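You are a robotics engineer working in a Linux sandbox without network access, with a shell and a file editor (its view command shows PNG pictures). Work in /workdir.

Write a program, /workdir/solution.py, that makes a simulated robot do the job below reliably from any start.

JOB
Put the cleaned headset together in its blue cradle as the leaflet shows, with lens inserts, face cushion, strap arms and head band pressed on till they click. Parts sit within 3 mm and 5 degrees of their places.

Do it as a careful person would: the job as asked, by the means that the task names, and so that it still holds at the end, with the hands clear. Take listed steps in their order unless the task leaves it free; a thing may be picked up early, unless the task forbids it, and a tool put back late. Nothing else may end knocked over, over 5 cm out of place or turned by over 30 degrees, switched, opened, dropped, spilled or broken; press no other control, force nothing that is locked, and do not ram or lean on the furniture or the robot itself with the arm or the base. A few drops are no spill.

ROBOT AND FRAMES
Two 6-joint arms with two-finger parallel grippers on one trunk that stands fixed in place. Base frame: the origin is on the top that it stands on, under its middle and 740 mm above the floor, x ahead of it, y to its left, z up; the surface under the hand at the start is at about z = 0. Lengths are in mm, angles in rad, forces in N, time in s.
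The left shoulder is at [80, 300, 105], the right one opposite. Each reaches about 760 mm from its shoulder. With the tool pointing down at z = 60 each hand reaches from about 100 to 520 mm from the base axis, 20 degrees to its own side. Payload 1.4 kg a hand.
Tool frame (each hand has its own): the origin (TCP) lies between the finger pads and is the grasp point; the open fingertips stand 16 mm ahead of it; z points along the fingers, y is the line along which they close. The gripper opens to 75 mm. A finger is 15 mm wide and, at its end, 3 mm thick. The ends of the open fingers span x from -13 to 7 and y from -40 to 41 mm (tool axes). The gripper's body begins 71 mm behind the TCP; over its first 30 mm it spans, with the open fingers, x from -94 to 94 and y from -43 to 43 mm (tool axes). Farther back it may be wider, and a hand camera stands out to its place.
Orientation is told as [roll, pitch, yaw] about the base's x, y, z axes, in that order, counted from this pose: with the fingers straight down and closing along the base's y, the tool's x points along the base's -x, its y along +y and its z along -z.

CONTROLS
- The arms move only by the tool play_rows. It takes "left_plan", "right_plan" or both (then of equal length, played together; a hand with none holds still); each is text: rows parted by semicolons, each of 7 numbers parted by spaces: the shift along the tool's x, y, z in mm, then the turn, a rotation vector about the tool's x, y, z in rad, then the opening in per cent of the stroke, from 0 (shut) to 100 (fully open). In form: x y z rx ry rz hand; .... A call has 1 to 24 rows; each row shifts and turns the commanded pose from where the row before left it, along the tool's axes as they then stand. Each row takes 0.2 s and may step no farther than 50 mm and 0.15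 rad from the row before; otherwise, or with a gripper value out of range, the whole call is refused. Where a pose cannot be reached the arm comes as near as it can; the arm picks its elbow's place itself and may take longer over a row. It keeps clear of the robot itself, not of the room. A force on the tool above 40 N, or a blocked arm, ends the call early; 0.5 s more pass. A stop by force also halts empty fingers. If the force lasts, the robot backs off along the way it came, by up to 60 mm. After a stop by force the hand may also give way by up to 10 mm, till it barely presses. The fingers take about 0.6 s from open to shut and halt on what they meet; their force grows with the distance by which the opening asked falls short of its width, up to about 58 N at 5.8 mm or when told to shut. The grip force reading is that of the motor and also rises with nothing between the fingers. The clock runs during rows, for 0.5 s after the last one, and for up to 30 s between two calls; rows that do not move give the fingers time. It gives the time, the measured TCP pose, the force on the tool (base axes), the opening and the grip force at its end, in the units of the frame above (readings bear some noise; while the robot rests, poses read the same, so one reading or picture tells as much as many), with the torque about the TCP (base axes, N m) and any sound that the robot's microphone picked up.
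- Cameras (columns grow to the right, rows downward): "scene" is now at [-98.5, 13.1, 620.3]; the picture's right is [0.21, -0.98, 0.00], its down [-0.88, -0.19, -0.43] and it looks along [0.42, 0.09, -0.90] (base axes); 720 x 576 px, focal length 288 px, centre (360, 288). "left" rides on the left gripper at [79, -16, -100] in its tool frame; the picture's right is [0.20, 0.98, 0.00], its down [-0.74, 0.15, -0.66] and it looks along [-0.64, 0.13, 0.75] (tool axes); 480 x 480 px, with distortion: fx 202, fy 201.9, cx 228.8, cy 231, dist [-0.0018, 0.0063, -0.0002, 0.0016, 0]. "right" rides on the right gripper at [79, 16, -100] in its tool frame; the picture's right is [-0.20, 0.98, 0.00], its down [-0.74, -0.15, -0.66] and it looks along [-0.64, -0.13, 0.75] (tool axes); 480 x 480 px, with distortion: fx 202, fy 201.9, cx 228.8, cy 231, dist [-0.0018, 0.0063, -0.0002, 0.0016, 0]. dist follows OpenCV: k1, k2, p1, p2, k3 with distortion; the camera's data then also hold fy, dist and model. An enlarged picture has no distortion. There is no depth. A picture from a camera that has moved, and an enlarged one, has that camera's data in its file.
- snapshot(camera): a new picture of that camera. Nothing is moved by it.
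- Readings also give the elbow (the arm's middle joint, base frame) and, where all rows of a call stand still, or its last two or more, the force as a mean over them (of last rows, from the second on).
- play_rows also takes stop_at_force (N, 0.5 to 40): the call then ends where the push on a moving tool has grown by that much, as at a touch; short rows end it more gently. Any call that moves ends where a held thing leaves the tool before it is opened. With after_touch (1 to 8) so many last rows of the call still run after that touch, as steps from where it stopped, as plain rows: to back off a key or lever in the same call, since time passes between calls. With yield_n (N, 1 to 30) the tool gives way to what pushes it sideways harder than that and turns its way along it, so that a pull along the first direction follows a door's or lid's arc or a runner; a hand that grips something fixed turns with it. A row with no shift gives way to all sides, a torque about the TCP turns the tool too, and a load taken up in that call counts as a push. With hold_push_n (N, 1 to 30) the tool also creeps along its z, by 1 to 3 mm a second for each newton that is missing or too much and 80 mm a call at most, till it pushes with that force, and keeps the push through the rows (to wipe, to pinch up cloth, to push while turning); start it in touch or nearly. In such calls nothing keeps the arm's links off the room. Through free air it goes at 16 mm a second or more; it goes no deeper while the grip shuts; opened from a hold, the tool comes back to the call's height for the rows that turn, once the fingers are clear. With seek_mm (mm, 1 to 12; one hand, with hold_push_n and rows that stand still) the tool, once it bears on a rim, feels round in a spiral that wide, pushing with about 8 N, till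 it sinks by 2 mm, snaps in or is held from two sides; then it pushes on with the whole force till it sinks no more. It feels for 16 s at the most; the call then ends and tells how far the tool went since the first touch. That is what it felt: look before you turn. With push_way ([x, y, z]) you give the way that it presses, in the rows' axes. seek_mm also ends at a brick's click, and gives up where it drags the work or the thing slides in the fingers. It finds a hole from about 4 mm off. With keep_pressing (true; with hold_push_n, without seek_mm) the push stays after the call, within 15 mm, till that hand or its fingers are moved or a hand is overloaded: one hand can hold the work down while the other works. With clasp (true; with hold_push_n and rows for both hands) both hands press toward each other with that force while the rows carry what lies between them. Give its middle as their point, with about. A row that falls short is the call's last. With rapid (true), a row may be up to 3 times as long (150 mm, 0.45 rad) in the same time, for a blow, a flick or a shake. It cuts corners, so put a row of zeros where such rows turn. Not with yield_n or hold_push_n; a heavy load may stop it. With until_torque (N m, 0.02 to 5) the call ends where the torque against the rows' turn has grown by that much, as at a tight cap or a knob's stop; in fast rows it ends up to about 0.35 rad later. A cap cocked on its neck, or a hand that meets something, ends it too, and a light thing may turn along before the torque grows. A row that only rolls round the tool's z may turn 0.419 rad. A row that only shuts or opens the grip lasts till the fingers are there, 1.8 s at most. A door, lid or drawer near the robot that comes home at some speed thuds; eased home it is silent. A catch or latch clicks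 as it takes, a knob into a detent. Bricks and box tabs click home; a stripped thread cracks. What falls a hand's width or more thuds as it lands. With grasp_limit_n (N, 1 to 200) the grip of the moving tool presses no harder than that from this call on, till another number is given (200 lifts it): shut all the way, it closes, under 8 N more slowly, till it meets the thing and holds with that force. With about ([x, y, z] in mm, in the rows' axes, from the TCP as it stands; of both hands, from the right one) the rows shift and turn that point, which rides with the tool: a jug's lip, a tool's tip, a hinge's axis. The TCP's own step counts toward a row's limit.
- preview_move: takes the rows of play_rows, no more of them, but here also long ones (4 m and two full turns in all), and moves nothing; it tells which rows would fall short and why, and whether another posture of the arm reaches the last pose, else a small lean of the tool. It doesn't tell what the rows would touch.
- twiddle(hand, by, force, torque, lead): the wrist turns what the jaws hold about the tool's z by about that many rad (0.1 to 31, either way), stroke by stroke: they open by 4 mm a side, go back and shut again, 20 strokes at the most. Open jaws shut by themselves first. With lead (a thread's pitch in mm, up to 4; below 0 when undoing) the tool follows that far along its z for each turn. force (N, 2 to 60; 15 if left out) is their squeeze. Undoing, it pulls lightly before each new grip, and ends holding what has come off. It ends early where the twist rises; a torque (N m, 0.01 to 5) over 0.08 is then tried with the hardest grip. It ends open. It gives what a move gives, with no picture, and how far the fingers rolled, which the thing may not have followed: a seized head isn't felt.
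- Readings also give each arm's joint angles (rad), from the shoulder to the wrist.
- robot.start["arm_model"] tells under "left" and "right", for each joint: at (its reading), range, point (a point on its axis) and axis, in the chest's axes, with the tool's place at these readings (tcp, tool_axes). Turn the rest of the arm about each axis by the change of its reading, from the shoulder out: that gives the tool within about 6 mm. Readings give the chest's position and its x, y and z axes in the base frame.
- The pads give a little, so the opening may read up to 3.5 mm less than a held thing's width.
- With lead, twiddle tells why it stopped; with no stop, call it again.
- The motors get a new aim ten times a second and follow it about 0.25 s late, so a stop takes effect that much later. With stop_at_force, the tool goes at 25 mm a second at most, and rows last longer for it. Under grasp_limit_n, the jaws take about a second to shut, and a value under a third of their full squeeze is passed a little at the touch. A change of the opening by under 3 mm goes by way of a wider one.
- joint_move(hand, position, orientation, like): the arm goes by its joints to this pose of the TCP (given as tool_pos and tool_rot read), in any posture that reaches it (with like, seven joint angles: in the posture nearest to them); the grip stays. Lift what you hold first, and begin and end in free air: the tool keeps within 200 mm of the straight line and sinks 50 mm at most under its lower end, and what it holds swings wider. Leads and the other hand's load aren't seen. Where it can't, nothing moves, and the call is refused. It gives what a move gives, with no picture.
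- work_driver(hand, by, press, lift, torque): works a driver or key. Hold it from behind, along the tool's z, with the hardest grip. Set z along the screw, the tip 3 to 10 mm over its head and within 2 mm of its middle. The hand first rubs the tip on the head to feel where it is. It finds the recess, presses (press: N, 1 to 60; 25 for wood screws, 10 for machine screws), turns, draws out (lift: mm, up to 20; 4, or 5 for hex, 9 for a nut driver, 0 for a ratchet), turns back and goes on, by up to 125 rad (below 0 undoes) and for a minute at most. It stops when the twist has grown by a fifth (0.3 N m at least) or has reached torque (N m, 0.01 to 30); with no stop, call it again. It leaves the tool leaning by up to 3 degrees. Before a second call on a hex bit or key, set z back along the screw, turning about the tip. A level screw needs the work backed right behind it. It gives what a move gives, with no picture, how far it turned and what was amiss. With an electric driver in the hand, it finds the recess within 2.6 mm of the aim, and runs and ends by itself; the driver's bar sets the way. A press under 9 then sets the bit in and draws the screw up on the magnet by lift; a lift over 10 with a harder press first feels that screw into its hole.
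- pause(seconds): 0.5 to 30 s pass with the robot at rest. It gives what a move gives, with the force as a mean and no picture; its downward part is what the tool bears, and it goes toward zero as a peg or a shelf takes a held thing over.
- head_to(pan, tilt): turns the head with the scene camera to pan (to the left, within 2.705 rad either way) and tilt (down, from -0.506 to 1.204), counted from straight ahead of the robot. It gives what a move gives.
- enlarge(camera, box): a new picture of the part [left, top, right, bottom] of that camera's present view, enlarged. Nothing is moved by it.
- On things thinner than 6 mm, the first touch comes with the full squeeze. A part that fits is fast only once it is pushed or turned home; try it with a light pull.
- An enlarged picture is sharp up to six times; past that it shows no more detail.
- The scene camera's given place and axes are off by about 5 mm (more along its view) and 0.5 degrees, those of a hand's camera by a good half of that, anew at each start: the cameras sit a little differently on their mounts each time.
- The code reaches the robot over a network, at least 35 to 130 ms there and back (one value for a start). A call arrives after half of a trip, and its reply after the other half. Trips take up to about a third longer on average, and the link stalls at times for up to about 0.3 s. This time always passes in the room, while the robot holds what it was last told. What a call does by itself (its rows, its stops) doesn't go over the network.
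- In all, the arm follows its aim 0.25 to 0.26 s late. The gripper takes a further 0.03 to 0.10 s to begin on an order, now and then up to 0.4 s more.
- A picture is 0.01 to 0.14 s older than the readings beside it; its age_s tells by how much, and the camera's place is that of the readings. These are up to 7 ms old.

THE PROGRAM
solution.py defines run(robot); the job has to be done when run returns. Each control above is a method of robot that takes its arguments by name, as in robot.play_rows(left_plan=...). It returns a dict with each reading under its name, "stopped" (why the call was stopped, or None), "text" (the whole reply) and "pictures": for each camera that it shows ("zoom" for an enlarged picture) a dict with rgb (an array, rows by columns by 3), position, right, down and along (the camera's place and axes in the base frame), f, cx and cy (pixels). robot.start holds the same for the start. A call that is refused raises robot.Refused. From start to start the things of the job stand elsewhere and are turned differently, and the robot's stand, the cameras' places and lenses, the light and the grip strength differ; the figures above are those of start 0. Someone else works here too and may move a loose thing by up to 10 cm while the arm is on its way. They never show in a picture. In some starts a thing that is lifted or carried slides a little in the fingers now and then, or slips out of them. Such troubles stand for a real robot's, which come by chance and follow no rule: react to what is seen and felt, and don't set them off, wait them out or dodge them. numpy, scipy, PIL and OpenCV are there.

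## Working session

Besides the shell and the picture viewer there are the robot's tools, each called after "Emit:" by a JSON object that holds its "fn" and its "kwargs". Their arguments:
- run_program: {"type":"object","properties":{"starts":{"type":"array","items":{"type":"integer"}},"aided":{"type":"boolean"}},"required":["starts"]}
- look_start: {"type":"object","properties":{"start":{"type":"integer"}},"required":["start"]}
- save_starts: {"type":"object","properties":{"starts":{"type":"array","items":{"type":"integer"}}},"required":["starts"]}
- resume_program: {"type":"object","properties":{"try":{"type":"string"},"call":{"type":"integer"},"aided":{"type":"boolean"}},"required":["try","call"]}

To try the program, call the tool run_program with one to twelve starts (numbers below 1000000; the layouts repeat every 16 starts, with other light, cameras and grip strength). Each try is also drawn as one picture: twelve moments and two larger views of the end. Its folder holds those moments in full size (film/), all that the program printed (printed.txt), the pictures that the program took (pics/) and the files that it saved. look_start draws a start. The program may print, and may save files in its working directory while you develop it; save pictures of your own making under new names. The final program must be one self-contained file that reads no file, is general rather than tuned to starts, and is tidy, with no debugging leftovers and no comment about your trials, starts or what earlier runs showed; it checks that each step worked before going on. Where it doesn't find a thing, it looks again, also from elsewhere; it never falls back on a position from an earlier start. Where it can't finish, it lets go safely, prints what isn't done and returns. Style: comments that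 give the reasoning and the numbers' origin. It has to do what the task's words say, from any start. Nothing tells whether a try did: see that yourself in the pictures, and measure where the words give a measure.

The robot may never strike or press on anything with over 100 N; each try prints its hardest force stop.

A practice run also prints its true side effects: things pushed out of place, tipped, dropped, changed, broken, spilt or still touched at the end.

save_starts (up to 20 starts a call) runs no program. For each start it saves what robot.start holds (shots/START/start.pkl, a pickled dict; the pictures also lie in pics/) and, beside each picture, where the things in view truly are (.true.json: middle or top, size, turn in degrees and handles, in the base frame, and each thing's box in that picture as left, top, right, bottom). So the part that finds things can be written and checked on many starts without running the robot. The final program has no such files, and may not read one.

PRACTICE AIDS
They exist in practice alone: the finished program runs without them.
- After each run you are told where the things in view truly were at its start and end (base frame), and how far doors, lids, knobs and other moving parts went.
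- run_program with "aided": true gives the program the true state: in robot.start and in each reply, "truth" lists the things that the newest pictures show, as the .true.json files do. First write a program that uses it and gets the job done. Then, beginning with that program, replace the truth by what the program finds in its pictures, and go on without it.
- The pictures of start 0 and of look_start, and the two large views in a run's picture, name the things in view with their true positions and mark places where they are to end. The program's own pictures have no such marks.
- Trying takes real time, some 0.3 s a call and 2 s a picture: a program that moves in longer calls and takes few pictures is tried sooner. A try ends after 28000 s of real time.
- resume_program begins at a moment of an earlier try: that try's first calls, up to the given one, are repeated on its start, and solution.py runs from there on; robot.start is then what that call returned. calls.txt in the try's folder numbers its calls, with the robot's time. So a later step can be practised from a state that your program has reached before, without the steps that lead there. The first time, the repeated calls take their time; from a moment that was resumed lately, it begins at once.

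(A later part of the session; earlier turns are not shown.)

```bash
cd /workdir && cat src/30_shapes.py
```

```text
# ---------------------------------------------------------------------------
# Shapes, as measured with the cameras. Each stands on z = 0 with its long
# side along x; the visor's nose notch and the rings' gaps face -y.
# ---------------------------------------------------------------------------

SHARP, SMOOTH, PLAIN = 2, 1, 0  # which edges of a solid show: creases too, its outline, none


def loft(rings, kind=SMOOTH):
    """A closed solid through rings of equally many points: vertices, triangles, kind."""
    rings = np.asarray(rings, float)
    count, n, _ = rings.shape
    vertices = np.vstack([rings.reshape(-1, 3), rings[0].mean(0), rings[-1].mean(0)])
    i = np.arange(n)
    j = (i + 1) % n
    last = (count - 1) * n
    faces = [np.c_[j, i, np.full(n, count * n)], np.c_[i + last, j + last, np.full(n, count * n + 1)]]
    for a in range(0, last, n):
        faces += [np.c_[i + a, j + a, j + a + n], np.c_[i + a, j + a + n, i + a + n]]
    faces = np.vstack(faces)
    return vertices, faces if np.linalg.det(vertices[faces]).sum() > 0 else faces[:, ::-1], kind


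def level(xy, z):
    return np.c_[xy, np.full(len(xy), float(z))]


def lathe(x, y, profile, n=28, kind=SMOOTH):
    """A round solid from (radius, z) pairs; the polygon is widened to the circle's mean radius."""
    a = np.arange(n) * 2 * np.pi / n
    circle = np.c_[np.cos(a), np.sin(a)] * (1 + (1 - np.cos(np.pi / n)) * 2 / 3)
    return loft([level(r * circle + [x, y], z) for r, z in profile], kind)


def disc(x, y, radius, z, n=28):
    """A round mark on a face: a glass, a hole, a screw head."""
    return lathe(x, y, [(radius, z + 0.05), (radius - 1, z + 0.1)], n)


def rounded(a, b, r, n):
    """The outline of a rectangle with half sides a, b and corners of radius r in n pieces."""
    t = np.linspace(0, np.pi / 2, n + 1)
    return np.vstack([np.c_[sx * (a - r) + r * np.cos(t + u), sy * (b - r) + r * np.sin(t + u)]
                      for sx, sy, u in ((1, -1, -np.pi / 2), (1, 1, 0), (-1, 1, np.pi / 2), (-1, -1, np.pi))])


def box(x, y, a, b, z0, z1, fillet=0.0, kind=SMOOTH):
    if not fillet:
        return loft([level(np.array([[a, -b], [a, b], [-a, b], [-a, -b]]) + [x, y], z) for z in (z0, z1)], kind)
    near = 0.29 * fillet  # 1 - cos 45 degrees
    steps = [(fillet, z0), (near, z0 + near), (0, z0 + fillet), (0, z1 - fillet), (near, z1 - near), (fillet, z1)]
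    return loft([level(rounded(a - d, b - d, max(fillet - d, 0.05), 2) + [x, y], z) for d, z in steps], kind)


def sweep(path, sections):
    """Rings from cross-sections (outward, z) along a level path."""
    d = np.diff(path, axis=0)
    d /= norm(d)[:, None]
    along = np.vstack([d[:1], d[1:] + d[:-1], d[-1:]])
    along /= norm(along)[:, None]
    return np.array([np.c_[p + np.outer(s[:, 0], [u[1], -u[0]]), s[:, 1]] for p, u, s in zip(path, along, sections)])


class Mesh:
    """Solids that can be drawn: which edges show from a camera, and what they hide."""

    def __init__(self, solids):
        starts = np.cumsum([0] + [len(v) for v, _, _ in solids])
        self.vertices = np.vstack([v for v, _, _ in solids])
        self.faces = np.vstack([f + start for (_, f, _), start in zip(solids, starts)])
        corners = self.vertices[self.faces]
        cross = np.cross(corners[:, 1] - corners[:, 0], corners[:, 2] - corners[:, 0])
        self.areas = norm(cross) / 2
        self.normals = cross / (2 * self.areas[:, None] + 1e-12)
        # Each edge belongs to two faces, so sorting pairs them up.
        edges = np.sort(self.faces[:, [0, 1, 1, 2, 2, 0]].reshape(-1, 2), axis=1)
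        order = np.lexsort(edges.T)
        pairs = (order // 3).reshape(-1, 2)
        kinds = np.concatenate([np.full(len(f), kind) for _, f, kind in solids])[pairs[:, 0]]
        flatness = (self.normals[pairs[:, 0]] * self.normals[pairs[:, 1]]).sum(1)
        keep = (flatness < 0.99999) & (kinds != PLAIN)
        self.edges, self.pairs = edges[order[::2]][keep], pairs[keep]
        self.creases = ((flatness < 0.5) & (kinds == SHARP))[keep]

    def by_area(self, count):
        """So many faces, each as often as its area is large."""
        total = np.cumsum(self.areas)
        return np.searchsorted(total, (np.arange(count) + 0.5) / count * total[-1])

    def surface(self, count):
        """Points strewn evenly over the faces."""
        mixes = np.random.default_rng(0).dirichlet(np.ones(3), count)
        return (self.vertices[self.faces[self.by_area(count)]] * mixes[:, :, None]).sum(1)

    def facing(self, T):
        return ((inv(T)[:3, 3] - self.vertices[self.faces[:, 0]]) * self.normals).sum(1) > 0

    def nearness(self, T, rays):
        """1 / depth of the nearest face along each ray (x, y, 1), or 0. T is the pose in the camera."""
        corners = apply(T, self.vertices)[self.faces[self.facing(T)]]
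        corners = corners[np.abs(np.linalg.det(corners)) > 1e-6]
        if not len(corners) or not len(rays):
            return np.zeros(len(rays))
        # A ray hits a triangle where it is a positive mix of the three corners.
        mix = np.linalg.inv(corners).astype(np.float32)
        rays = level(rays, 1).astype(np.float32)
        a, b, c = (rays @ mix[:, :, k].T for k in range(3))
        return np.where(np.minimum(np.minimum(a, b), c) >= 0, a + b + c, 0).max(1)

    def outline(self, T, spacing):
        """Points on the edges that face the camera, with their normals in the picture."""
        front = self.facing(T)[self.pairs]
        index = np.flatnonzero((front[:, 0] != front[:, 1]) | (front[:, 0] & self.creases))
        ends = apply(T, self.vertices)[self.edges[index]]
        ahead = ends[:, :, 2].min(1) > 15
        index, ends = index[ahead], ends[ahead]
        span = np.diff(ends[:, :, :2] / ends[:, :, 2:], axis=1)[:, 0]
        length = np.minimum(norm(span), 3)
        total = np.cumsum(length)
        at = np.arange(spacing / 2, length.sum() - 1e-9, spacing)
        k = np.searchsorted(total, at)
        t = 1 - (total[k] - at) / length[k]
        t = t * ends[k, 0, 2] / (t * ends[k, 0, 2] + (1 - t) * ends[k, 1, 2])  # undo the perspective
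        points = ends[k, 0] + t[:, None] * (ends[k, 1] - ends[k, 0])
        normals = span[k, ::-1] * [1, -1] / norm(span[k])[:, None]
        out = self.normals[self.pairs[index[k]]].sum(1) @ T[:3, :3].T
        inward = (normals * (out[:, :2] - out[:, 2:] * points[:, :2] / points[:, 2:])).sum(1) < 0
        normals[inward] *= -1
        return points, normals


PLATE, BARREL_TOP, PIN_TOP = 53.0, 61.0, 70.0  # heights on the visor, from the table
BARREL, PIN, SOCKET = (32.0, 4.0), 75.0, 91.5  # places on the visor, either side of its middle
SLOTS = ((0, 0, 8), (56, 0, 8))  # where the straps stand in their rack
BOTH = (-1, 1)


def cradle_shape():
    solids = [box(0, 0, 115, 70, 0, 8, 1.5, SHARP)]
    for s, t in itertools.product(BOTH, BOTH):
        solids += [disc(s * 103, t * 58, 3.8, 9.2, 12), box(s * 40, t * 53.1, 12.7, 6.8, 6, 23.8, 1.5)]
    return Mesh(solids)


def visor_shape():
    def face(a, b, r, z):
        return level(np.vstack([rounded(a, b, r, 6), [[-18.6, -b], [-7.85, -24.3], [7.85, -24.3], [18.6, -b]]]), z)

    solids = [loft([face(84.9, 46, 29.5, z) for z in (8, 48.5)]),
              loft([face(82.8, 44.7, 29.2, z) for z in (49.5, PLATE)], SHARP)]
    for s in BOTH:
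        x, y = s * BARREL[0], BARREL[1]
        solids += [lathe(x, y, [(18.9, PLATE), (18.9, 57), (17, BARREL_TOP)]), disc(x, y, 15.9, BARREL_TOP),
                   lathe(s * PIN, 0, [(2.9, PLATE), (2.9, PIN_TOP - 2), (1.9, PIN_TOP)], 10),
                   box(s * SOCKET, 0, 6.35, 14.3, 18, PLATE)]
    return Mesh(solids)


def lens_shape():
    return Mesh([lathe(0, 0, [(23, 0), (23, 12.2), (22, 13.2)], 36), disc(0, 0, 17.8, 13.2, 36)])


def open_ring(back=()):
    """The middle line of the spacer and the cushion, from one side of the gap round to the other."""
    corners = rounded(PIN, 37, 22, 4)
    return np.vstack([[[23, -37]], corners[:10], np.array([[x, 37] for x in back]).reshape(-1, 2),
                      corners[10:], [[-23, -37]]])


def spacer_shape():
    path, wall, height = open_ring(), 3.83, 9.85
    solids = [loft(sweep(path, [np.array([[-wall, 0], [wall, 0], [wall, height], [-wall, height]])] * len(path)), SHARP)]
    for s in BOTH:
        solids += [lathe(s * PIN, 0, [(7.55, 0), (7.55, height + 0.02)], 16, SHARP), disc(s * PIN, 0, 3.3, height, 12)]
    return Mesh(solids)


def cushion_shape():
    def section(top):  # a hard base 8.1 mm high under a rounded pad of foam
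        foam = top - 8.1
        half = np.array([[4.34, 0], [4.34, 8.1], [5.89, 8.4], [6.29, 8.1 + 0.27 * foam], [4.97, 8.1 + 0.92 * foam],
                         [2.64, 8.1 + 1.04 * foam]])
        return np.vstack([half, half[::-1] * [-1, 1]])

    tops = [21.4, 25.4, 27.4, 29.4, 30.4, 31.3, 31.8, 30.9, 30.1, 27.9, 25.8, 22.4, 21.3]
    ring = loft(sweep(open_ring((35, 15, -15, -35)), [section(top) for top in tops + tops[::-1]]))
    return Mesh([ring] + [lathe(s * PIN, 0, [(7.36, 0), (7.36, 9)], 16) for s in BOTH])


def strap_shape():
    def blade(*steps):
        return loft([level(rounded(a, b, 0.8, 2), z) for a, b, z in steps])

    return Mesh([blade((2.1, 9, 0), (3, 11.1, 3), (3, 11.1, 92.5)), box(0, 0, 5.9, 13.9, 91.5, 98.6, 1.2),
                 blade((3, 11.1, 98.6), (3, 11.1, 117.5), (2.2, 9.3, 119.7))])


def band_shape():
    t = np.linspace(0, np.pi, 21)
    path = np.c_[91.7 * np.cos(t), 27.4 + 52.3 * np.sin(t)]
    arch = sweep(path, [np.array([[-1.8, -13.3], [1.8, -13.3], [1.8, 13.3], [-1.8, 13.3]])] * len(path))
    return Mesh([loft(arch[:, :, [0, 2, 1]]), box(0, 0, 30.9, 16.75, 70.85, 88.8, 3),
                 lathe(0, 0, [(11.95, 88.8), (11.95, 91.5)], 24)]
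                + [box(s * SOCKET, 0, 6.5, 14.4, 0, 26.7) for s in BOTH])


def rack_shape():
    return Mesh([box(28, 0, 50, 25, 0, 8.2, kind=SHARP)] + [box(x, 0, 11.6, 19.5, 8.2, 30.3, kind=SHARP) for x, _, _ in SLOTS])


def leaflet_shape(margin=0):
    """A board that leans back from its front edge at y = 0, with a margin in front and at the sides."""
    return Mesh([loft([[[x, -margin, 0], [x, 4, 0], [x, 141, 263], [x, 137 - margin, 265]]
                       for x in (-210 - margin, 210 + margin)])])


def gripper_shape(width):
    """The gripper as its own camera sees it."""
    levels = ((16, -0.44, 1.16, 1.57, 1.94), (13, -8.05, 6.96, 2.12, 1.99), (-12.1, -27.2, 5.87, 7.57, 6.52),
              (-48, -56, 6.3, 22.2, 17.8))
    finger = np.array([[[x0, 0, z], [x1, 0, z], [x1, t1, z], [x0, t0, z]] for z, x0, x1, t1, t0 in levels])
    return Mesh([loft((finger + [0, width / 2, 0]) * [1, s, 1]) for s in BOTH]
                + [box(-40, 0, 52, 80, -170, -47, kind=PLAIN)])


class Thing(Frame):
    """A shape at a pose.

    marks: (colour, points) pairs by which it is found. mixups: turns about z that its colours cannot tell apart.
    """

    def __init__(self, name, mesh, parent=None, marks=(), mixups=(0,)):
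        super().__init__(np.eye(4), parent)
        self.name, self.mesh, self.marks, self.mixups = name, mesh, marks, mixups
        self.cloud = mesh.surface(int(min(mesh.areas.sum() / 5, 12000)))  # a point every 2 to 3 mm
        self.rests = [np.eye(4)]  # how it may rest on the table
        self.doubt = 2.0  # by how many mm its place may be wrong
        self.askew = False  # it fell, and lies in some other way

    def corners(self):
        return apply(self.world, self.mesh.vertices)
```

```bash
cd /workdir && cat src/40_fit.py
```

```text
# ---------------------------------------------------------------------------
# Measuring: the shapes' edges are laid on the edges in the pictures
# ---------------------------------------------------------------------------


def camera_pose(picture):
    u, _, v = np.linalg.svd(np.c_[picture["right"], picture["down"], picture["along"]])
    T = pose(picture["position"])
    T[:3, :3] = u @ v
    return T


class View:
    """A picture, the frame of its camera, and the things and spheres that may block the sight."""

    def __init__(self, picture, camera, things=(), spheres=np.zeros((0, 4))):
        self.rgb, self.camera, self.things, self.spheres = picture["rgb"], camera, list(things), spheres
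        self.smooth = cv2.GaussianBlur(self.rgb.astype(np.float32), (0, 0), 0.8)
        self.f, self.centre = picture["f"], np.array([picture["cx"], picture["cy"]])
        self.size, self.nearness = np.array(self.rgb.shape[1::-1]), {}

    def pixels(self, points):
        """Where points of the base frame show."""
        local = apply(inv(self.camera.world), points)
        return local[..., :2] / np.maximum(local[..., 2:], 1) * self.f + self.centre

    def behind_spheres(self, points):
        eye = self.camera.world[:3, 3]
        sight, centres = points - eye, self.spheres[:, :3] - eye
        along = sight / norm(sight)[:, None] @ centres.T
        return (((centres ** 2).sum(1) - along ** 2 < self.spheres[:, 3] ** 2)
                & (along > 0) & (along < norm(sight)[:, None])).any(1)

    def outline(self, thing, gap=4):
        """The thing's edge points that nothing hides, in its own frame, and their normals."""
        to_camera = inv(self.camera.world)
        T = to_camera @ thing.world
        points, normals = thing.mesh.outline(T, gap / self.f)
        rays = points[:, :2] / points[:, 2:]
        pixels = rays * self.f + self.centre
        k = np.flatnonzero(((pixels > 3) & (pixels < self.size - 4)).all(1))
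        k = k[thing.mesh.nearness(T, rays[k] + normals[k] * 0.3 / self.f) < 1 / (points[k, 2] - 0.8)]
        k = k[~self.behind_spheres(apply(self.camera.world, points[k]))]
        for other in self.things:
            if other is thing or not len(k):
                continue
            extent = self.pixels(other.corners())
            if (extent.min(0) > pixels[k].max(0)).any() or (extent.max(0) < pixels[k].min(0)).any():
                continue
            for aside in (-3, 3):  # an edge within 3 pixels of being hidden is left out too
                near = other.mesh.nearness(to_camera @ other.world, rays[k] + normals[k] * aside / self.f)
                k = k[near < 1 / (points[k, 2] - 1.5)]
        return apply(inv(T), points[k]), normals[k]

    def edges_across(self, pixels, normals, reach):
        """The three strongest edges along each normal: their offsets in pixels and their contrast."""
        steps = np.arange(-reach - 2, reach + 3)
        profile = 0
        for aside in (-1.5, 0, 1.5):
            at = pixels[:, None] + aside * (normals[:, ::-1] * [-1, 1])[:, None] + steps[:, None] * normals[:, None]
            profile = profile + cv2.remap(self.smooth, (at - 0.5).astype(np.float32), None, cv2.INTER_LINEAR,
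                                          borderMode=cv2.BORDER_REPLICATE) / 3
        slope = norm(profile[:, 2:] - profile[:, :-2])
        before, here, after = slope[:, :-2], slope[:, 1:-1], slope[:, 2:]
        light = (profile[:, 3:-1] + profile[:, 1:-3]).mean(2) / 2 + 40
        contrast = np.where((here > before) & (here >= after), here / light, 0)
        offsets = steps[2:-2] + 0.5 * (before - after) / np.minimum(before - 2 * here + after, -1e-6)
        best = np.argsort(-contrast, axis=1)[:, :3]
        contrast = np.take_along_axis(contrast, best, 1)
        return np.where(contrast > 0.06, np.take_along_axis(offsets, best, 1), 99), contrast  # 0.06: above the grain

    def edge_nearness(self, covered):
        """By tolerance and for 8 directions, how near each pixel is to an edge; none count on the covered things."""
        if covered not in self.nearness:
            gx, gy = (cv2.Sobel(self.smooth, cv2.CV_32F, *way) / 4 for way in ((1, 0), (0, 1)))
            xx, yy, xy = (gx * gx).sum(2), (gy * gy).sum(2), (gx * gy).sum(2)
            angle = np.arctan2(2 * xy, xx - yy) / 2
            contrast = 1000 * np.sqrt(xx + yy) / (self.smooth.mean(2) + 40)
            edges = cv2.Canny(np.int16(contrast * np.cos(angle)), np.int16(contrast * np.sin(angle)), 55, 90, L2gradient=True) > 0
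            edges &= cv2.dilate(self.mask(covered), np.ones((7, 7), np.uint8)) == 0
            distances = np.array([cv2.distanceTransform(np.uint8(~(edges & (np.cos(2 * (angle - a)) > 0.75))), cv2.DIST_L2, 3)
                                  for a in np.arange(8, dtype=np.float32) * np.pi / 8])
            self.nearness = {covered: {}}
            for tolerance in (8, 6, 4, 3, 2):
                near = 1 / (1 + (np.minimum(distances, 999) / tolerance) ** 2)
                near -= 0.7 * np.array([cv2.blur(m, (8 * tolerance,) * 2) for m in near])  # clutter earns nothing
                near[:, [0, -1]] = near[:, :, [0, -1]] = 0
                self.nearness[covered][tolerance] = near
        return self.nearness[covered]

    def exposure(self, thing):
        """The share of a thing that is in the picture, and hidden by nothing but itself and what rides on it."""
        to_camera = inv(self.camera.world)
        points = apply(thing.world, thing.cloud[::len(thing.cloud) // 100])
        pixels, local = self.pixels(points), apply(to_camera, points)
        k = np.flatnonzero(((pixels > 0) & (pixels < self.size)).all(1) & ~self.behind_spheres(points))
        for other in self.things:
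            if thing not in other.lineage():
                k = k[other.mesh.nearness(to_camera @ other.world, local[k, :2] / local[k, 2:]) < 1 / (local[k, 2] - 1.5)]
        return len(k) / len(points)

    def mask(self, things, arms=False):
        mask = np.zeros(self.rgb.shape[:2], np.uint8)
        if arms:
            coarse = np.stack(np.meshgrid(*(np.arange(2, end, 4) for end in self.size)), -1)
            far = apply(self.camera.world, 2000 * level((coarse.reshape(-1, 2) - self.centre) / self.f, 1))
            mask = cv2.resize(np.uint8(self.behind_spheres(far)).reshape(coarse.shape[:2]), mask.shape[::-1])
        for thing in things:
            for triangle in np.clip(self.pixels(thing.corners()), -9999, 9999).astype(np.int32)[thing.mesh.faces]:
                cv2.fillConvexPoly(mask, triangle, 1)
        return mask


def spread(shift, turn, pivot=np.eye(4)):
    """The expected error of a pose: its six columns are the twists along and about the pivot's axes."""
    R, place = pivot[:3, :3], pivot[:3, 3]
    return np.block([[R, np.cross(place, R.T).T], [0 * R, R]]) * np.r_[shift * np.ones(3), turn * np.ones(3)]


def level_spread(thing, shift, turn):
    """For a thing that rests on the table: it slides and turns about the upright, and hardly more."""
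    upright = inv(thing.world) @ pose(thing.corners().mean(0))
    return spread(np.array([shift, shift, 0.1]), np.array([0.002, 0.002, turn]), upright)


class Fit:
    """Least squares over some frames, each held to where it was by its expected error."""

    def __init__(self, free):
        self.frames = list(free)
        self.scale = block_diag(*free.values())  # the unknowns are counted in expected errors
        self.found = {}

    def poses(self):
        return [frame.local for frame in self.frames]

    def restore(self, poses=None):
        for frame, T in zip(self.frames, poses or self.before):
            frame.local = T

    def shift(self, unknowns):
        self.restore([T @ pose(t[:3], t[3:]) for T, t in zip(self.poses(), (self.scale @ unknowns).reshape(-1, 6))])

    def slopes(self, view, thing, points, normals):
        """How far each point moves along its normal, in pixels, with each unknown."""
        camera = view.camera.world
        points = apply(thing.world, points)
        local = apply(inv(camera), points)
        pull = view.f / local[:, 2:] * np.c_[normals, -(normals * local[:, :2]).sum(1) / local[:, 2]] @ camera[:3, :3].T
        columns = []
        for frame in self.frames:
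            sign = (frame in thing.lineage()) - (frame in view.camera.lineage())
            own = sign * pull @ frame.world[:3, :3]
            columns += [own, np.cross(apply(inv(frame.world), points), own)]
        return np.hstack(columns) @ self.scale

    def step(self, terms):
        """One Gauss-Newton step over (slopes, misses, weights) terms."""
        drift = np.concatenate([twist(inv(T) @ frame.local) for T, frame in zip(self.before, self.frames)])
        matrix, target = np.eye(len(drift)), -np.linalg.solve(self.scale, drift)
        for slopes, misses, weights in terms:
            matrix += slopes.T * weights @ slopes
            target += slopes.T * weights @ misses
        self.shift(np.linalg.solve(matrix, target))

    def rough(self, pairs, covered=()):
        """Search the whole range of expected errors for the poses at which most outline points lie near an edge.

        Thousands of guesses are scored with a wide tolerance; the best 150 then each climb on their own
        as it narrows, so that a near miss on the wrong edges cannot crowd out the right fit.
        """
        rng, sights = np.random.default_rng(0), []
        for view in dict.fromkeys(view for view, _ in pairs):
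            outlines = [(thing, *view.outline(thing)) for seen_in, thing in pairs if seen_in is view]
            pixels = np.vstack([view.pixels(apply(thing.world, points)) for thing, points, _ in outlines])
            if len(pixels) < 20:
                continue
            few = np.unique(np.linspace(0, len(pixels) - 1, 200).astype(int))
            normals = np.vstack([normals for _, _, normals in outlines])[few]
            slopes = [np.vstack([self.slopes(view, thing, points, np.tile(way, (len(points), 1)))
                                 for thing, points, _ in outlines])[few] for way in np.eye(2)]
            ways = np.round(np.arctan2(normals[:, 1], normals[:, 0]) * 8 / np.pi).astype(int) % 8
            hidden = tuple(thing for thing in covered if thing in view.things and (view, thing) not in pairs)
            sights.append((view, hidden, pixels[few].T.astype(np.float32), np.float32(slopes), ways))
        if not sights:
            return self
        stacked = np.vstack([np.vstack(slopes) for _, _, _, slopes, _ in sights])
        gains, directions = np.linalg.eigh(stacked.T @ stacked * 2 / len(stacked))  # pixels squared, by direction
        guesses = 1.3 * rng.standard_normal((6000, 1, len(gains)))
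        guesses[0] = 0
        for tolerance in (8, 8, 6, 4, 4, 3, 2, 2):
            scores = -0.5 * (guesses ** 2).sum(-1)
            for view, hidden, pixels, slopes, ways in sights:
                x, y = (np.clip(at + guesses.astype(np.float32) @ slope.T, 0, end - 1).astype(np.int32)
                        for at, slope, end in zip(pixels, slopes, view.size))
                scores += 0.25 * view.edge_nearness(hidden)[tolerance][ways, y, x].sum(-1)
            best = guesses[np.arange(len(guesses)), scores.argmax(1)][np.argsort(-scores.max(1))[:150]]
            strides = np.minimum(0.6 * tolerance / np.sqrt(np.abs(gains) + 1), 0.4)
            steps = rng.standard_normal((len(best), 30, len(gains))) * strides
            steps[:, 0] = 0
            guesses = best[:, None] + steps @ directions.T
        self.shift(best[0])
        return self

    def fine(self, pairs):
        """Fit (view, thing) pairs, with a reach and a tolerance in pixels that narrow from round to round."""
        for reach, tolerance in ((8, 4), (6, 2), (4, 1.2), (3, 0.8)):
            matches = []
            for view, thing in pairs:
                points, normals = view.outline(thing)
                self.found[view, thing] = np.zeros(0)
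                if len(points):
                    pixels = view.pixels(apply(thing.world, points))
                    matches.append((view, thing, points, normals, pixels, *view.edges_across(pixels, normals, reach)))
            for _ in range(4):
                terms = []
                for view, thing, points, normals, pixels, offsets, contrast in matches:
                    misses = offsets - ((view.pixels(apply(thing.world, points)) - pixels) * normals).sum(1)[:, None]
                    weights = contrast / (contrast + 0.15) / (1 + (misses / tolerance) ** 2) ** 2
                    best = np.arange(len(points)), weights.argmax(1)
                    self.found[view, thing] = misses[best]
                    # Neighbouring points err together, so each counts for less than its own precision;
                    # and a thing that fits badly is probably hidden, so its few matches are chance.
                    credit = 0.5 * np.mean(np.abs(misses[best]) < 2 * tolerance) ** 2
                    terms.append((self.slopes(view, thing, points, normals), misses[best], credit * weights[best] / tolerance))
                self.step(terms)
        return self

    def share(self, pairs):
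        """The share of the outline in these (view, thing) pairs that lies on an edge; 0 if hardly any is in sight."""
        misses = np.concatenate([self.found[pair] for pair in pairs if pair in self.found] + [[]])
        return np.mean(np.abs(misses) < 1.5) if len(misses) >= 25 else 0.0
```

```bash
cd /workdir && awk 'length>120{print FILENAME":"FNR": "length}' src/*.py; cat build.sh; cat dev/ed.py; cat dev/drop.py; python -m pyflakes --version 2>&1 | head -1; grep -n "#" src/*.py | grep -i "mostly\|can reach\|seen\|tries\|start\|run" | cut -c1-190
```

```text
src/30_shapes.py:172: 121
src/30_shapes.py:208: 127
src/40_fit.py:79: 130
src/40_fit.py:81: 126
src/40_fit.py:99: 122
src/40_fit.py:226: 127
src/60_parts.py:58: 126
src/60_parts.py:90: 124
src/70_find.py:53: 121
src/75_scene.py:59: 125
src/75_scene.py:91: 123
src/75_scene.py:108: 121
src/75_scene.py:250: 123
src/77_plan.py:37: 122
src/77_plan.py:89: 126
src/77_plan.py:135: 124
src/77_plan.py:144: 122
src/80_job.py:107: 123
#!/bin/sh
# build.sh [extra dev files]: concatenates src (and the dev files) into solution.py
cd /workdir; cat src/*.py "$@" > solution.py; python3 -m py_compile solution.py
import os
def _p(p): return '/workdir/'+p if os.path.exists('/workdir/'+p) else f'/workdir/src/{p}.py'
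def sub(p,a,b):
    p=_p(p);s=open(p).read();assert s.count(a)==1,(p,a,s.count(a));open(p,'w').write(s.replace(a,b))
def between(p,a,b,new):
    p=_p(p);s=open(p).read();i=s.index(a);j=s.index(b,i) if b else len(s);open(p,'w').write(s[:i]+new+s[j:])


# ===== development: drop each wanted part once, early in its carry, and leave the other parts out
_follow=Arm.follow
DROP=dict(rng=None,done=set())
def follow(self,path,free=True):
    if DROP['rng'] is None:
        DROP['rng']=np.random.default_rng(int(abs(self.robot.start['left_tool_pos'][0]*10+self.robot.start['right_tool_pos'][2]*10)))
    p=self.held
    if p and p.name in WANT_DROP and p not in DROP['done'] and len(path)>8:
        DROP['done'].add(p);k=int(DROP['rng'].integers(4,min(16,len(path)-2)))
        _follow(self,path[:k],free);print('DROP',p.name,tw(p.world)[:3].round())
        self.opening=min(self.reading('width')+6,75);self.send([path[k]],rest=3);self.opening=0;self.send([],rest=4)
        raise Setback('the held thing left the tool')
    _follow(self,path,free)
Arm.follow=follow
_install=Job.install
def install(self,like):
    if like[0].name not in WANT_FIT:
        for p in like: p.seat=True
        return
    _install(self,like)
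Job.install=install
python3.13: No module named pyflakes
src/20_kin.py:3:# robot.start["arm_model"], without its third joint, which cannot move.
src/50_arm.py:22:        self.sightings = []  # postures, each with the bias seen there
src/50_arm.py:115:        lag = np.clip(self.aim - start, self.lag[-1] / 2, self.lag[1] / 2)  # half way in, friction holds a joint still
src/60_parts.py:46:        self.last_seen = np.full(2, np.inf)  # where over the table it went missing
src/70_find.py:74:    around = int(60 * view.f / norm(eye - np.r_[part.last_seen, 0])) + 1  # 60 mm in pixels
src/75_scene.py:6:SURE = 0.8  # asked of a part that is searched for: among many tries, a wrong fit can reach 0.75
src/75_scene.py:25:        self.bare = np.zeros(TABLE.shape[:2], bool)  # where the head has seen bare wood
src/75_scene.py:248:        if fars:  # seen from the hand alone, its turn about the pads can be a degree wrong, or 2 mm at a strap's end
src/77_plan.py:13:UNSEEN = 25  # how far a hand may be from where it is read, before it has looked
src/77_plan.py:62:        gaps = self.gaps(spheres, 0 if place.entry else UNSEEN)  # on the bare table there is nothing to take a sight on
src/77_plan.py:118:        self.tries = collections.Counter()  # by arm and grasp, so that a second try is a different one
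src/80_job.py:115:        # The pads centre and square what they grip. Along them and about their axis it stays as it was seen.
src/80_job.py:280:            self.planner.tries[arm, grasp] += 4 * (part in scene.known)  # if the part is there, the grasp is at fault
```

```bash
cd /workdir && cat dev/hooks.py; ls runs | tail -30 | tr '\n' ' '; du -sh runs; df -h /workdir | tail -1
```

```text
# ===== development hooks
import pickle, time, os, builtins
np.set_printoptions(precision=1,suppress=True,linewidth=200)
DBG=dict(n=0,job=None,t0=time.time())
def overlay(view,things,k=1):
    im=cv2.resize((255*(view.rgb/255.)**0.7).astype(np.uint8),None,fx=k,fy=k,interpolation=cv2.INTER_CUBIC)
    for th in things:
        p,n=view.outline(th)
        if not len(p): continue
        px=view.pixels(apply(th.world,p));off,_=view.edges_across(px,n,3)
        for u,r in zip(px,np.abs(off).min(1)):
            cv2.circle(im,tuple(int(v*16) for v in u*k-0.5),10,(0,255,0) if r<1.2 else (255,0,0),-1,cv2.LINE_AA,4)
    return im
def tw(T): t=twist(T);return np.r_[t[:3],np.degrees(t[3:])]
def frames_of(sc):
    d=dict(head=sc.head,cradle=sc.cradle,visor=sc.visor,leaflet=sc.leaflet,rack=sc.rack)
    for i,p in enumerate(sc.parts): d[f'p{i}']=p
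    for a in sc.arms: d[a.side]=a.tool;d[a.side+'cam']=a.camera;d[a.side+'grip']=a.gripper
    return d
def record(tag,pairs):
    sc=DBG['job'].scene;F=frames_of(sc);N={id(f):k for k,f in F.items()};views=list(dict.fromkeys(v for v,t in pairs));ids=[]
    for v in views:
        DBG['n']+=1;ids.append(DBG['n'])
        cv2.imwrite(f"o{DBG['n']:03d}.jpg",overlay(v,[t for u,t in pairs if u is v])[...,::-1],[1,85])
    if not ids: return ids
    with open('views.pkl','ab') as f: pickle.dump(dict(n=ids[0],tag=tag,local={k:f.local for k,f in F.items()},parent={k:N.get(id(f.parent)) for k,f in F.items()},headgiven=sc.head.parent.local,known=[N[id(t)] for t in sc.known],
        arms={a.side:dict(motors=inverse(a.side,a.read_pose()),cmd=inverse(a.side,a.command),width=a.reading('width'),bias=a.bias) for a in sc.arms},
        views=[dict(png=cv2.imencode('.jpg',v.rgb,[1,97])[1],f=v.f,cx=v.centre[0],cy=v.centre[1],cam=N[id(v.camera)],spheres=v.spheres,things=[N.get(id(t)) for t in v.things],fitted=[N.get(id(t)) for u,t in pairs if u is v]) for v in views]),f)
    return ids
def clock(): return max(a.reply['clock'] for a in DBG['job'].scene.arms)
_init=Job.__init__
def init(self,robot): _init(self,robot);DBG['job']=self
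Job.__init__=init
_fine=Fit.fine
def fine(self,pairs):
    _fine(self,pairs);DBG['fits'].append((self,pairs));return self
Fit.fine=fine;DBG['fits']=[]
def shares(fit,pairs):
    views=list(dict.fromkeys(v for v,t in pairs));things=list(dict.fromkeys(t for v,t in pairs))
    return ' '.join(t.name.split()[-1][:3]+'/'.join('%d'%(100*fit.share([(v,t)])) for v in views if (v,t) in fit.found) for t in things)
def wrap(cls,name,report):
    old=getattr(cls,name)
    def new(self,*a,**k):
        n0=len(DBG['fits']);pre=report(self,a,None,None,None);res='FAIL'
        try:
            res=old(self,*a,**k);return res
        finally:
            report(self,a,DBG['fits'][n0:],pre,res)
            if name!='feel' or len(a)<2: del DBG['fits'][n0:]
    setattr(cls,name,new)
def r_sight(sc,a,fits,pre,res):
    arm=a[0]
    if fits is None: return arm.tool.local,arm.held.local if arm.held else None
    if not fits: return
    fit,pairs=fits[-1]
    if len(a)>2 and arm.held and len({v for v,t in pairs})<2:
        fit=Fit({Frame(np.eye(4)):spread(1,1)});pairs=list(dict.fromkeys(p for f,ps in fits for p in ps));_fine(fit,pairs)
    print('  sight' if len(a)>2 else '  feel',record('sight',pairs),'FAIL' if res=='FAIL' else '',len(fits),shares(fit,pairs),'|',tw(inv(pre[0])@arm.tool.local),tw(pose(-PAD)@arm.held.local@inv(pre[1])@pose(PAD)) if arm.held else '')
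def r_feel(sc,a,fits,pre,res):
    if len(a)<2 or fits is None: return r_sight(sc,a,fits,pre,res)
def r_confirm(sc,a,fits,pre,res):
    if fits is None: return
    eye,thing,guesses,doubt=a
    if not fits: print('  confirm',thing.name,'hidden',guesses[0][:2,3]);return
    if not res: keep=thing.local;thing.local=guesses[0]
    print('  confirm',record('confirm',fits[-1][1]),eye.side if eye else 'head',thing.name,res,[int(100*f.share(p)) for f,p in fits],tw(thing.world)[[0,1,2,5]],'from guess %.0f'%norm(thing.world[:2,3]-guesses[0][:2,3]))
    if not res: thing.local=keep
def r_plain(sc,a,fits,pre,res):
    if fits: print('  fit',record('plain',fits[-1][1]),shares(*fits[-1]),tw(inv(fits[-1][0].before[0])@fits[-1][0].frames[0].local))
wrap(Scene,'sight',r_sight);wrap(Scene,'feel',r_feel);wrap(Scene,'confirm',r_confirm);wrap(Scene,'calibrate',r_plain);wrap(Scene,'find_leaflet',r_plain)
def r_look(sc,a,fits,pre,res):
    if fits is None: print(' look_round',a[0].side if a[0] else 'head','for',[t.name for t in sc.missing()])
wrap(Scene,'look_round',r_look)
def r_plan(pl,a,fits,pre,res):
    if fits is not None and res!='FAIL':
        part,arm,grasp,place=res
        print('==',part.name,tw(part.world)[[0,1,5]],arm.side,'w',grasp.width,'lean %.0f'%np.degrees(np.arccos(-(part.world@grasp.tool)[2,2])),'seat' if place in part.seats else 'STOP',tw(place.world)[[0,1,2,5]],'t',clock(),'real %.0f'%(time.time()-DBG['t0']))
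wrap(Planner,'plan',r_plan)
def r_pick(job,a,fits,pre,res):
    if fits is not None and a[0].held: print(' held',a[0].reading('width'),'off plan',tw(pose(-PAD)@a[1].local@a[2].tool@pose(PAD)))
wrap(Job,'pick',r_pick)
def r_step(tag):
    def rep(job,a,fits,pre,res):
        if fits is not None and a[0].held: print(' '+tag,'FAIL' if res=='FAIL' else '','off',tw(inv(a[1].world)@a[0].held.world),'F',a[0].reading('force'),'clicks',a[0].latched,'t',clock())
    return rep
for nm in ('fit_on','press'): wrap(Job,nm,r_step(nm))
_miss=Job.miss
def miss(self,arm,goal):
    r=_miss(self,arm,goal)
    if DBG.get('miss')!=r: print('   miss %.1f %.1f'%r,'F',arm.reading('force'))
    DBG['miss']=r;return r
Job.miss=miss
_take=Arm.take_in
def take_in(self,r):
    _take(self,r)
    for k,v in r.items():
        if not k.startswith(('left','right','chest','head pan','stopped in','stops so')) and k not in('clock','text','truth','pictures') and v: print('  >>',r['clock'],k,v)
    for l in r['text'].split('\n'):
        if l.split(':')[0] not in r: print('  >>text',l)
Arm.take_in=take_in
_lower=Job.lower
def lower(self,arm,tool,depth):
    _lower(self,arm,tool,depth);print('   lowered to',(arm.tool.local-tool)[:3,3],'clicks',arm.latched)
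Job.lower=lower
_listen=Arm.listen
def listen(self,r):
    if 'zoom' in r.get('pictures',{}) and self.side=='left':
        if not DBG.get('keys'): DBG['keys']=1;print('zoom keys',list(r))
        if r.get('heard'): print('  >>zoom heard',r['heard'])
    _listen(self,r)
Arm.listen=listen
_run=run
def run(robot):
    import io,sys
    out=sys.stdout;log=open('log.txt','w',buffering=1);sys.stdout=log
    try: _run(robot)
    finally:
        sys.stdout=out;log.close()
        L=open('log.txt').read().split('\n')
        print('\n'.join(l[:110] for l in L if l and not l.startswith((' ','==','zoom'))),'| t',clock(),'real %.0f'%(time.time()-DBG['t0']))
_trim=Arm.trim
def trim(self,T,points,within,tries=6):
    r=_trim(self,T,points,within,tries)
    if r>within: print('   trim left',(apply(self.tool.local,points)-apply(T,points)).ravel(),'leeway %.2f'%leeway(self.q-self.bias))
    return r
Arm.trim=trim
_recover=Job.recover
def recover(self,setback):
    DBG['nf']=DBG.get('nf',0)+('not found' in str(setback))
    if DBG['nf']==1 and 'not found' in str(setback): raise setback
    _recover(self,setback)
Job.recover=recover
027_start54 027_start55 027_start56 027_start57 027_start62 027_start63 027_start64 027_start65 028_start0 028_start1 028_start10 028_start12 028_start2 028_start3 028_start4 028_start5 028_start7 028_start8 029_start58 029_start59 029_start60 029_start61 029_start66 029_start67 029_start68 029_start69 029_start71 029_start73 029_start85 029_start89 11G	runs
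/dev/vda        252G   13G   69G  16% /
```

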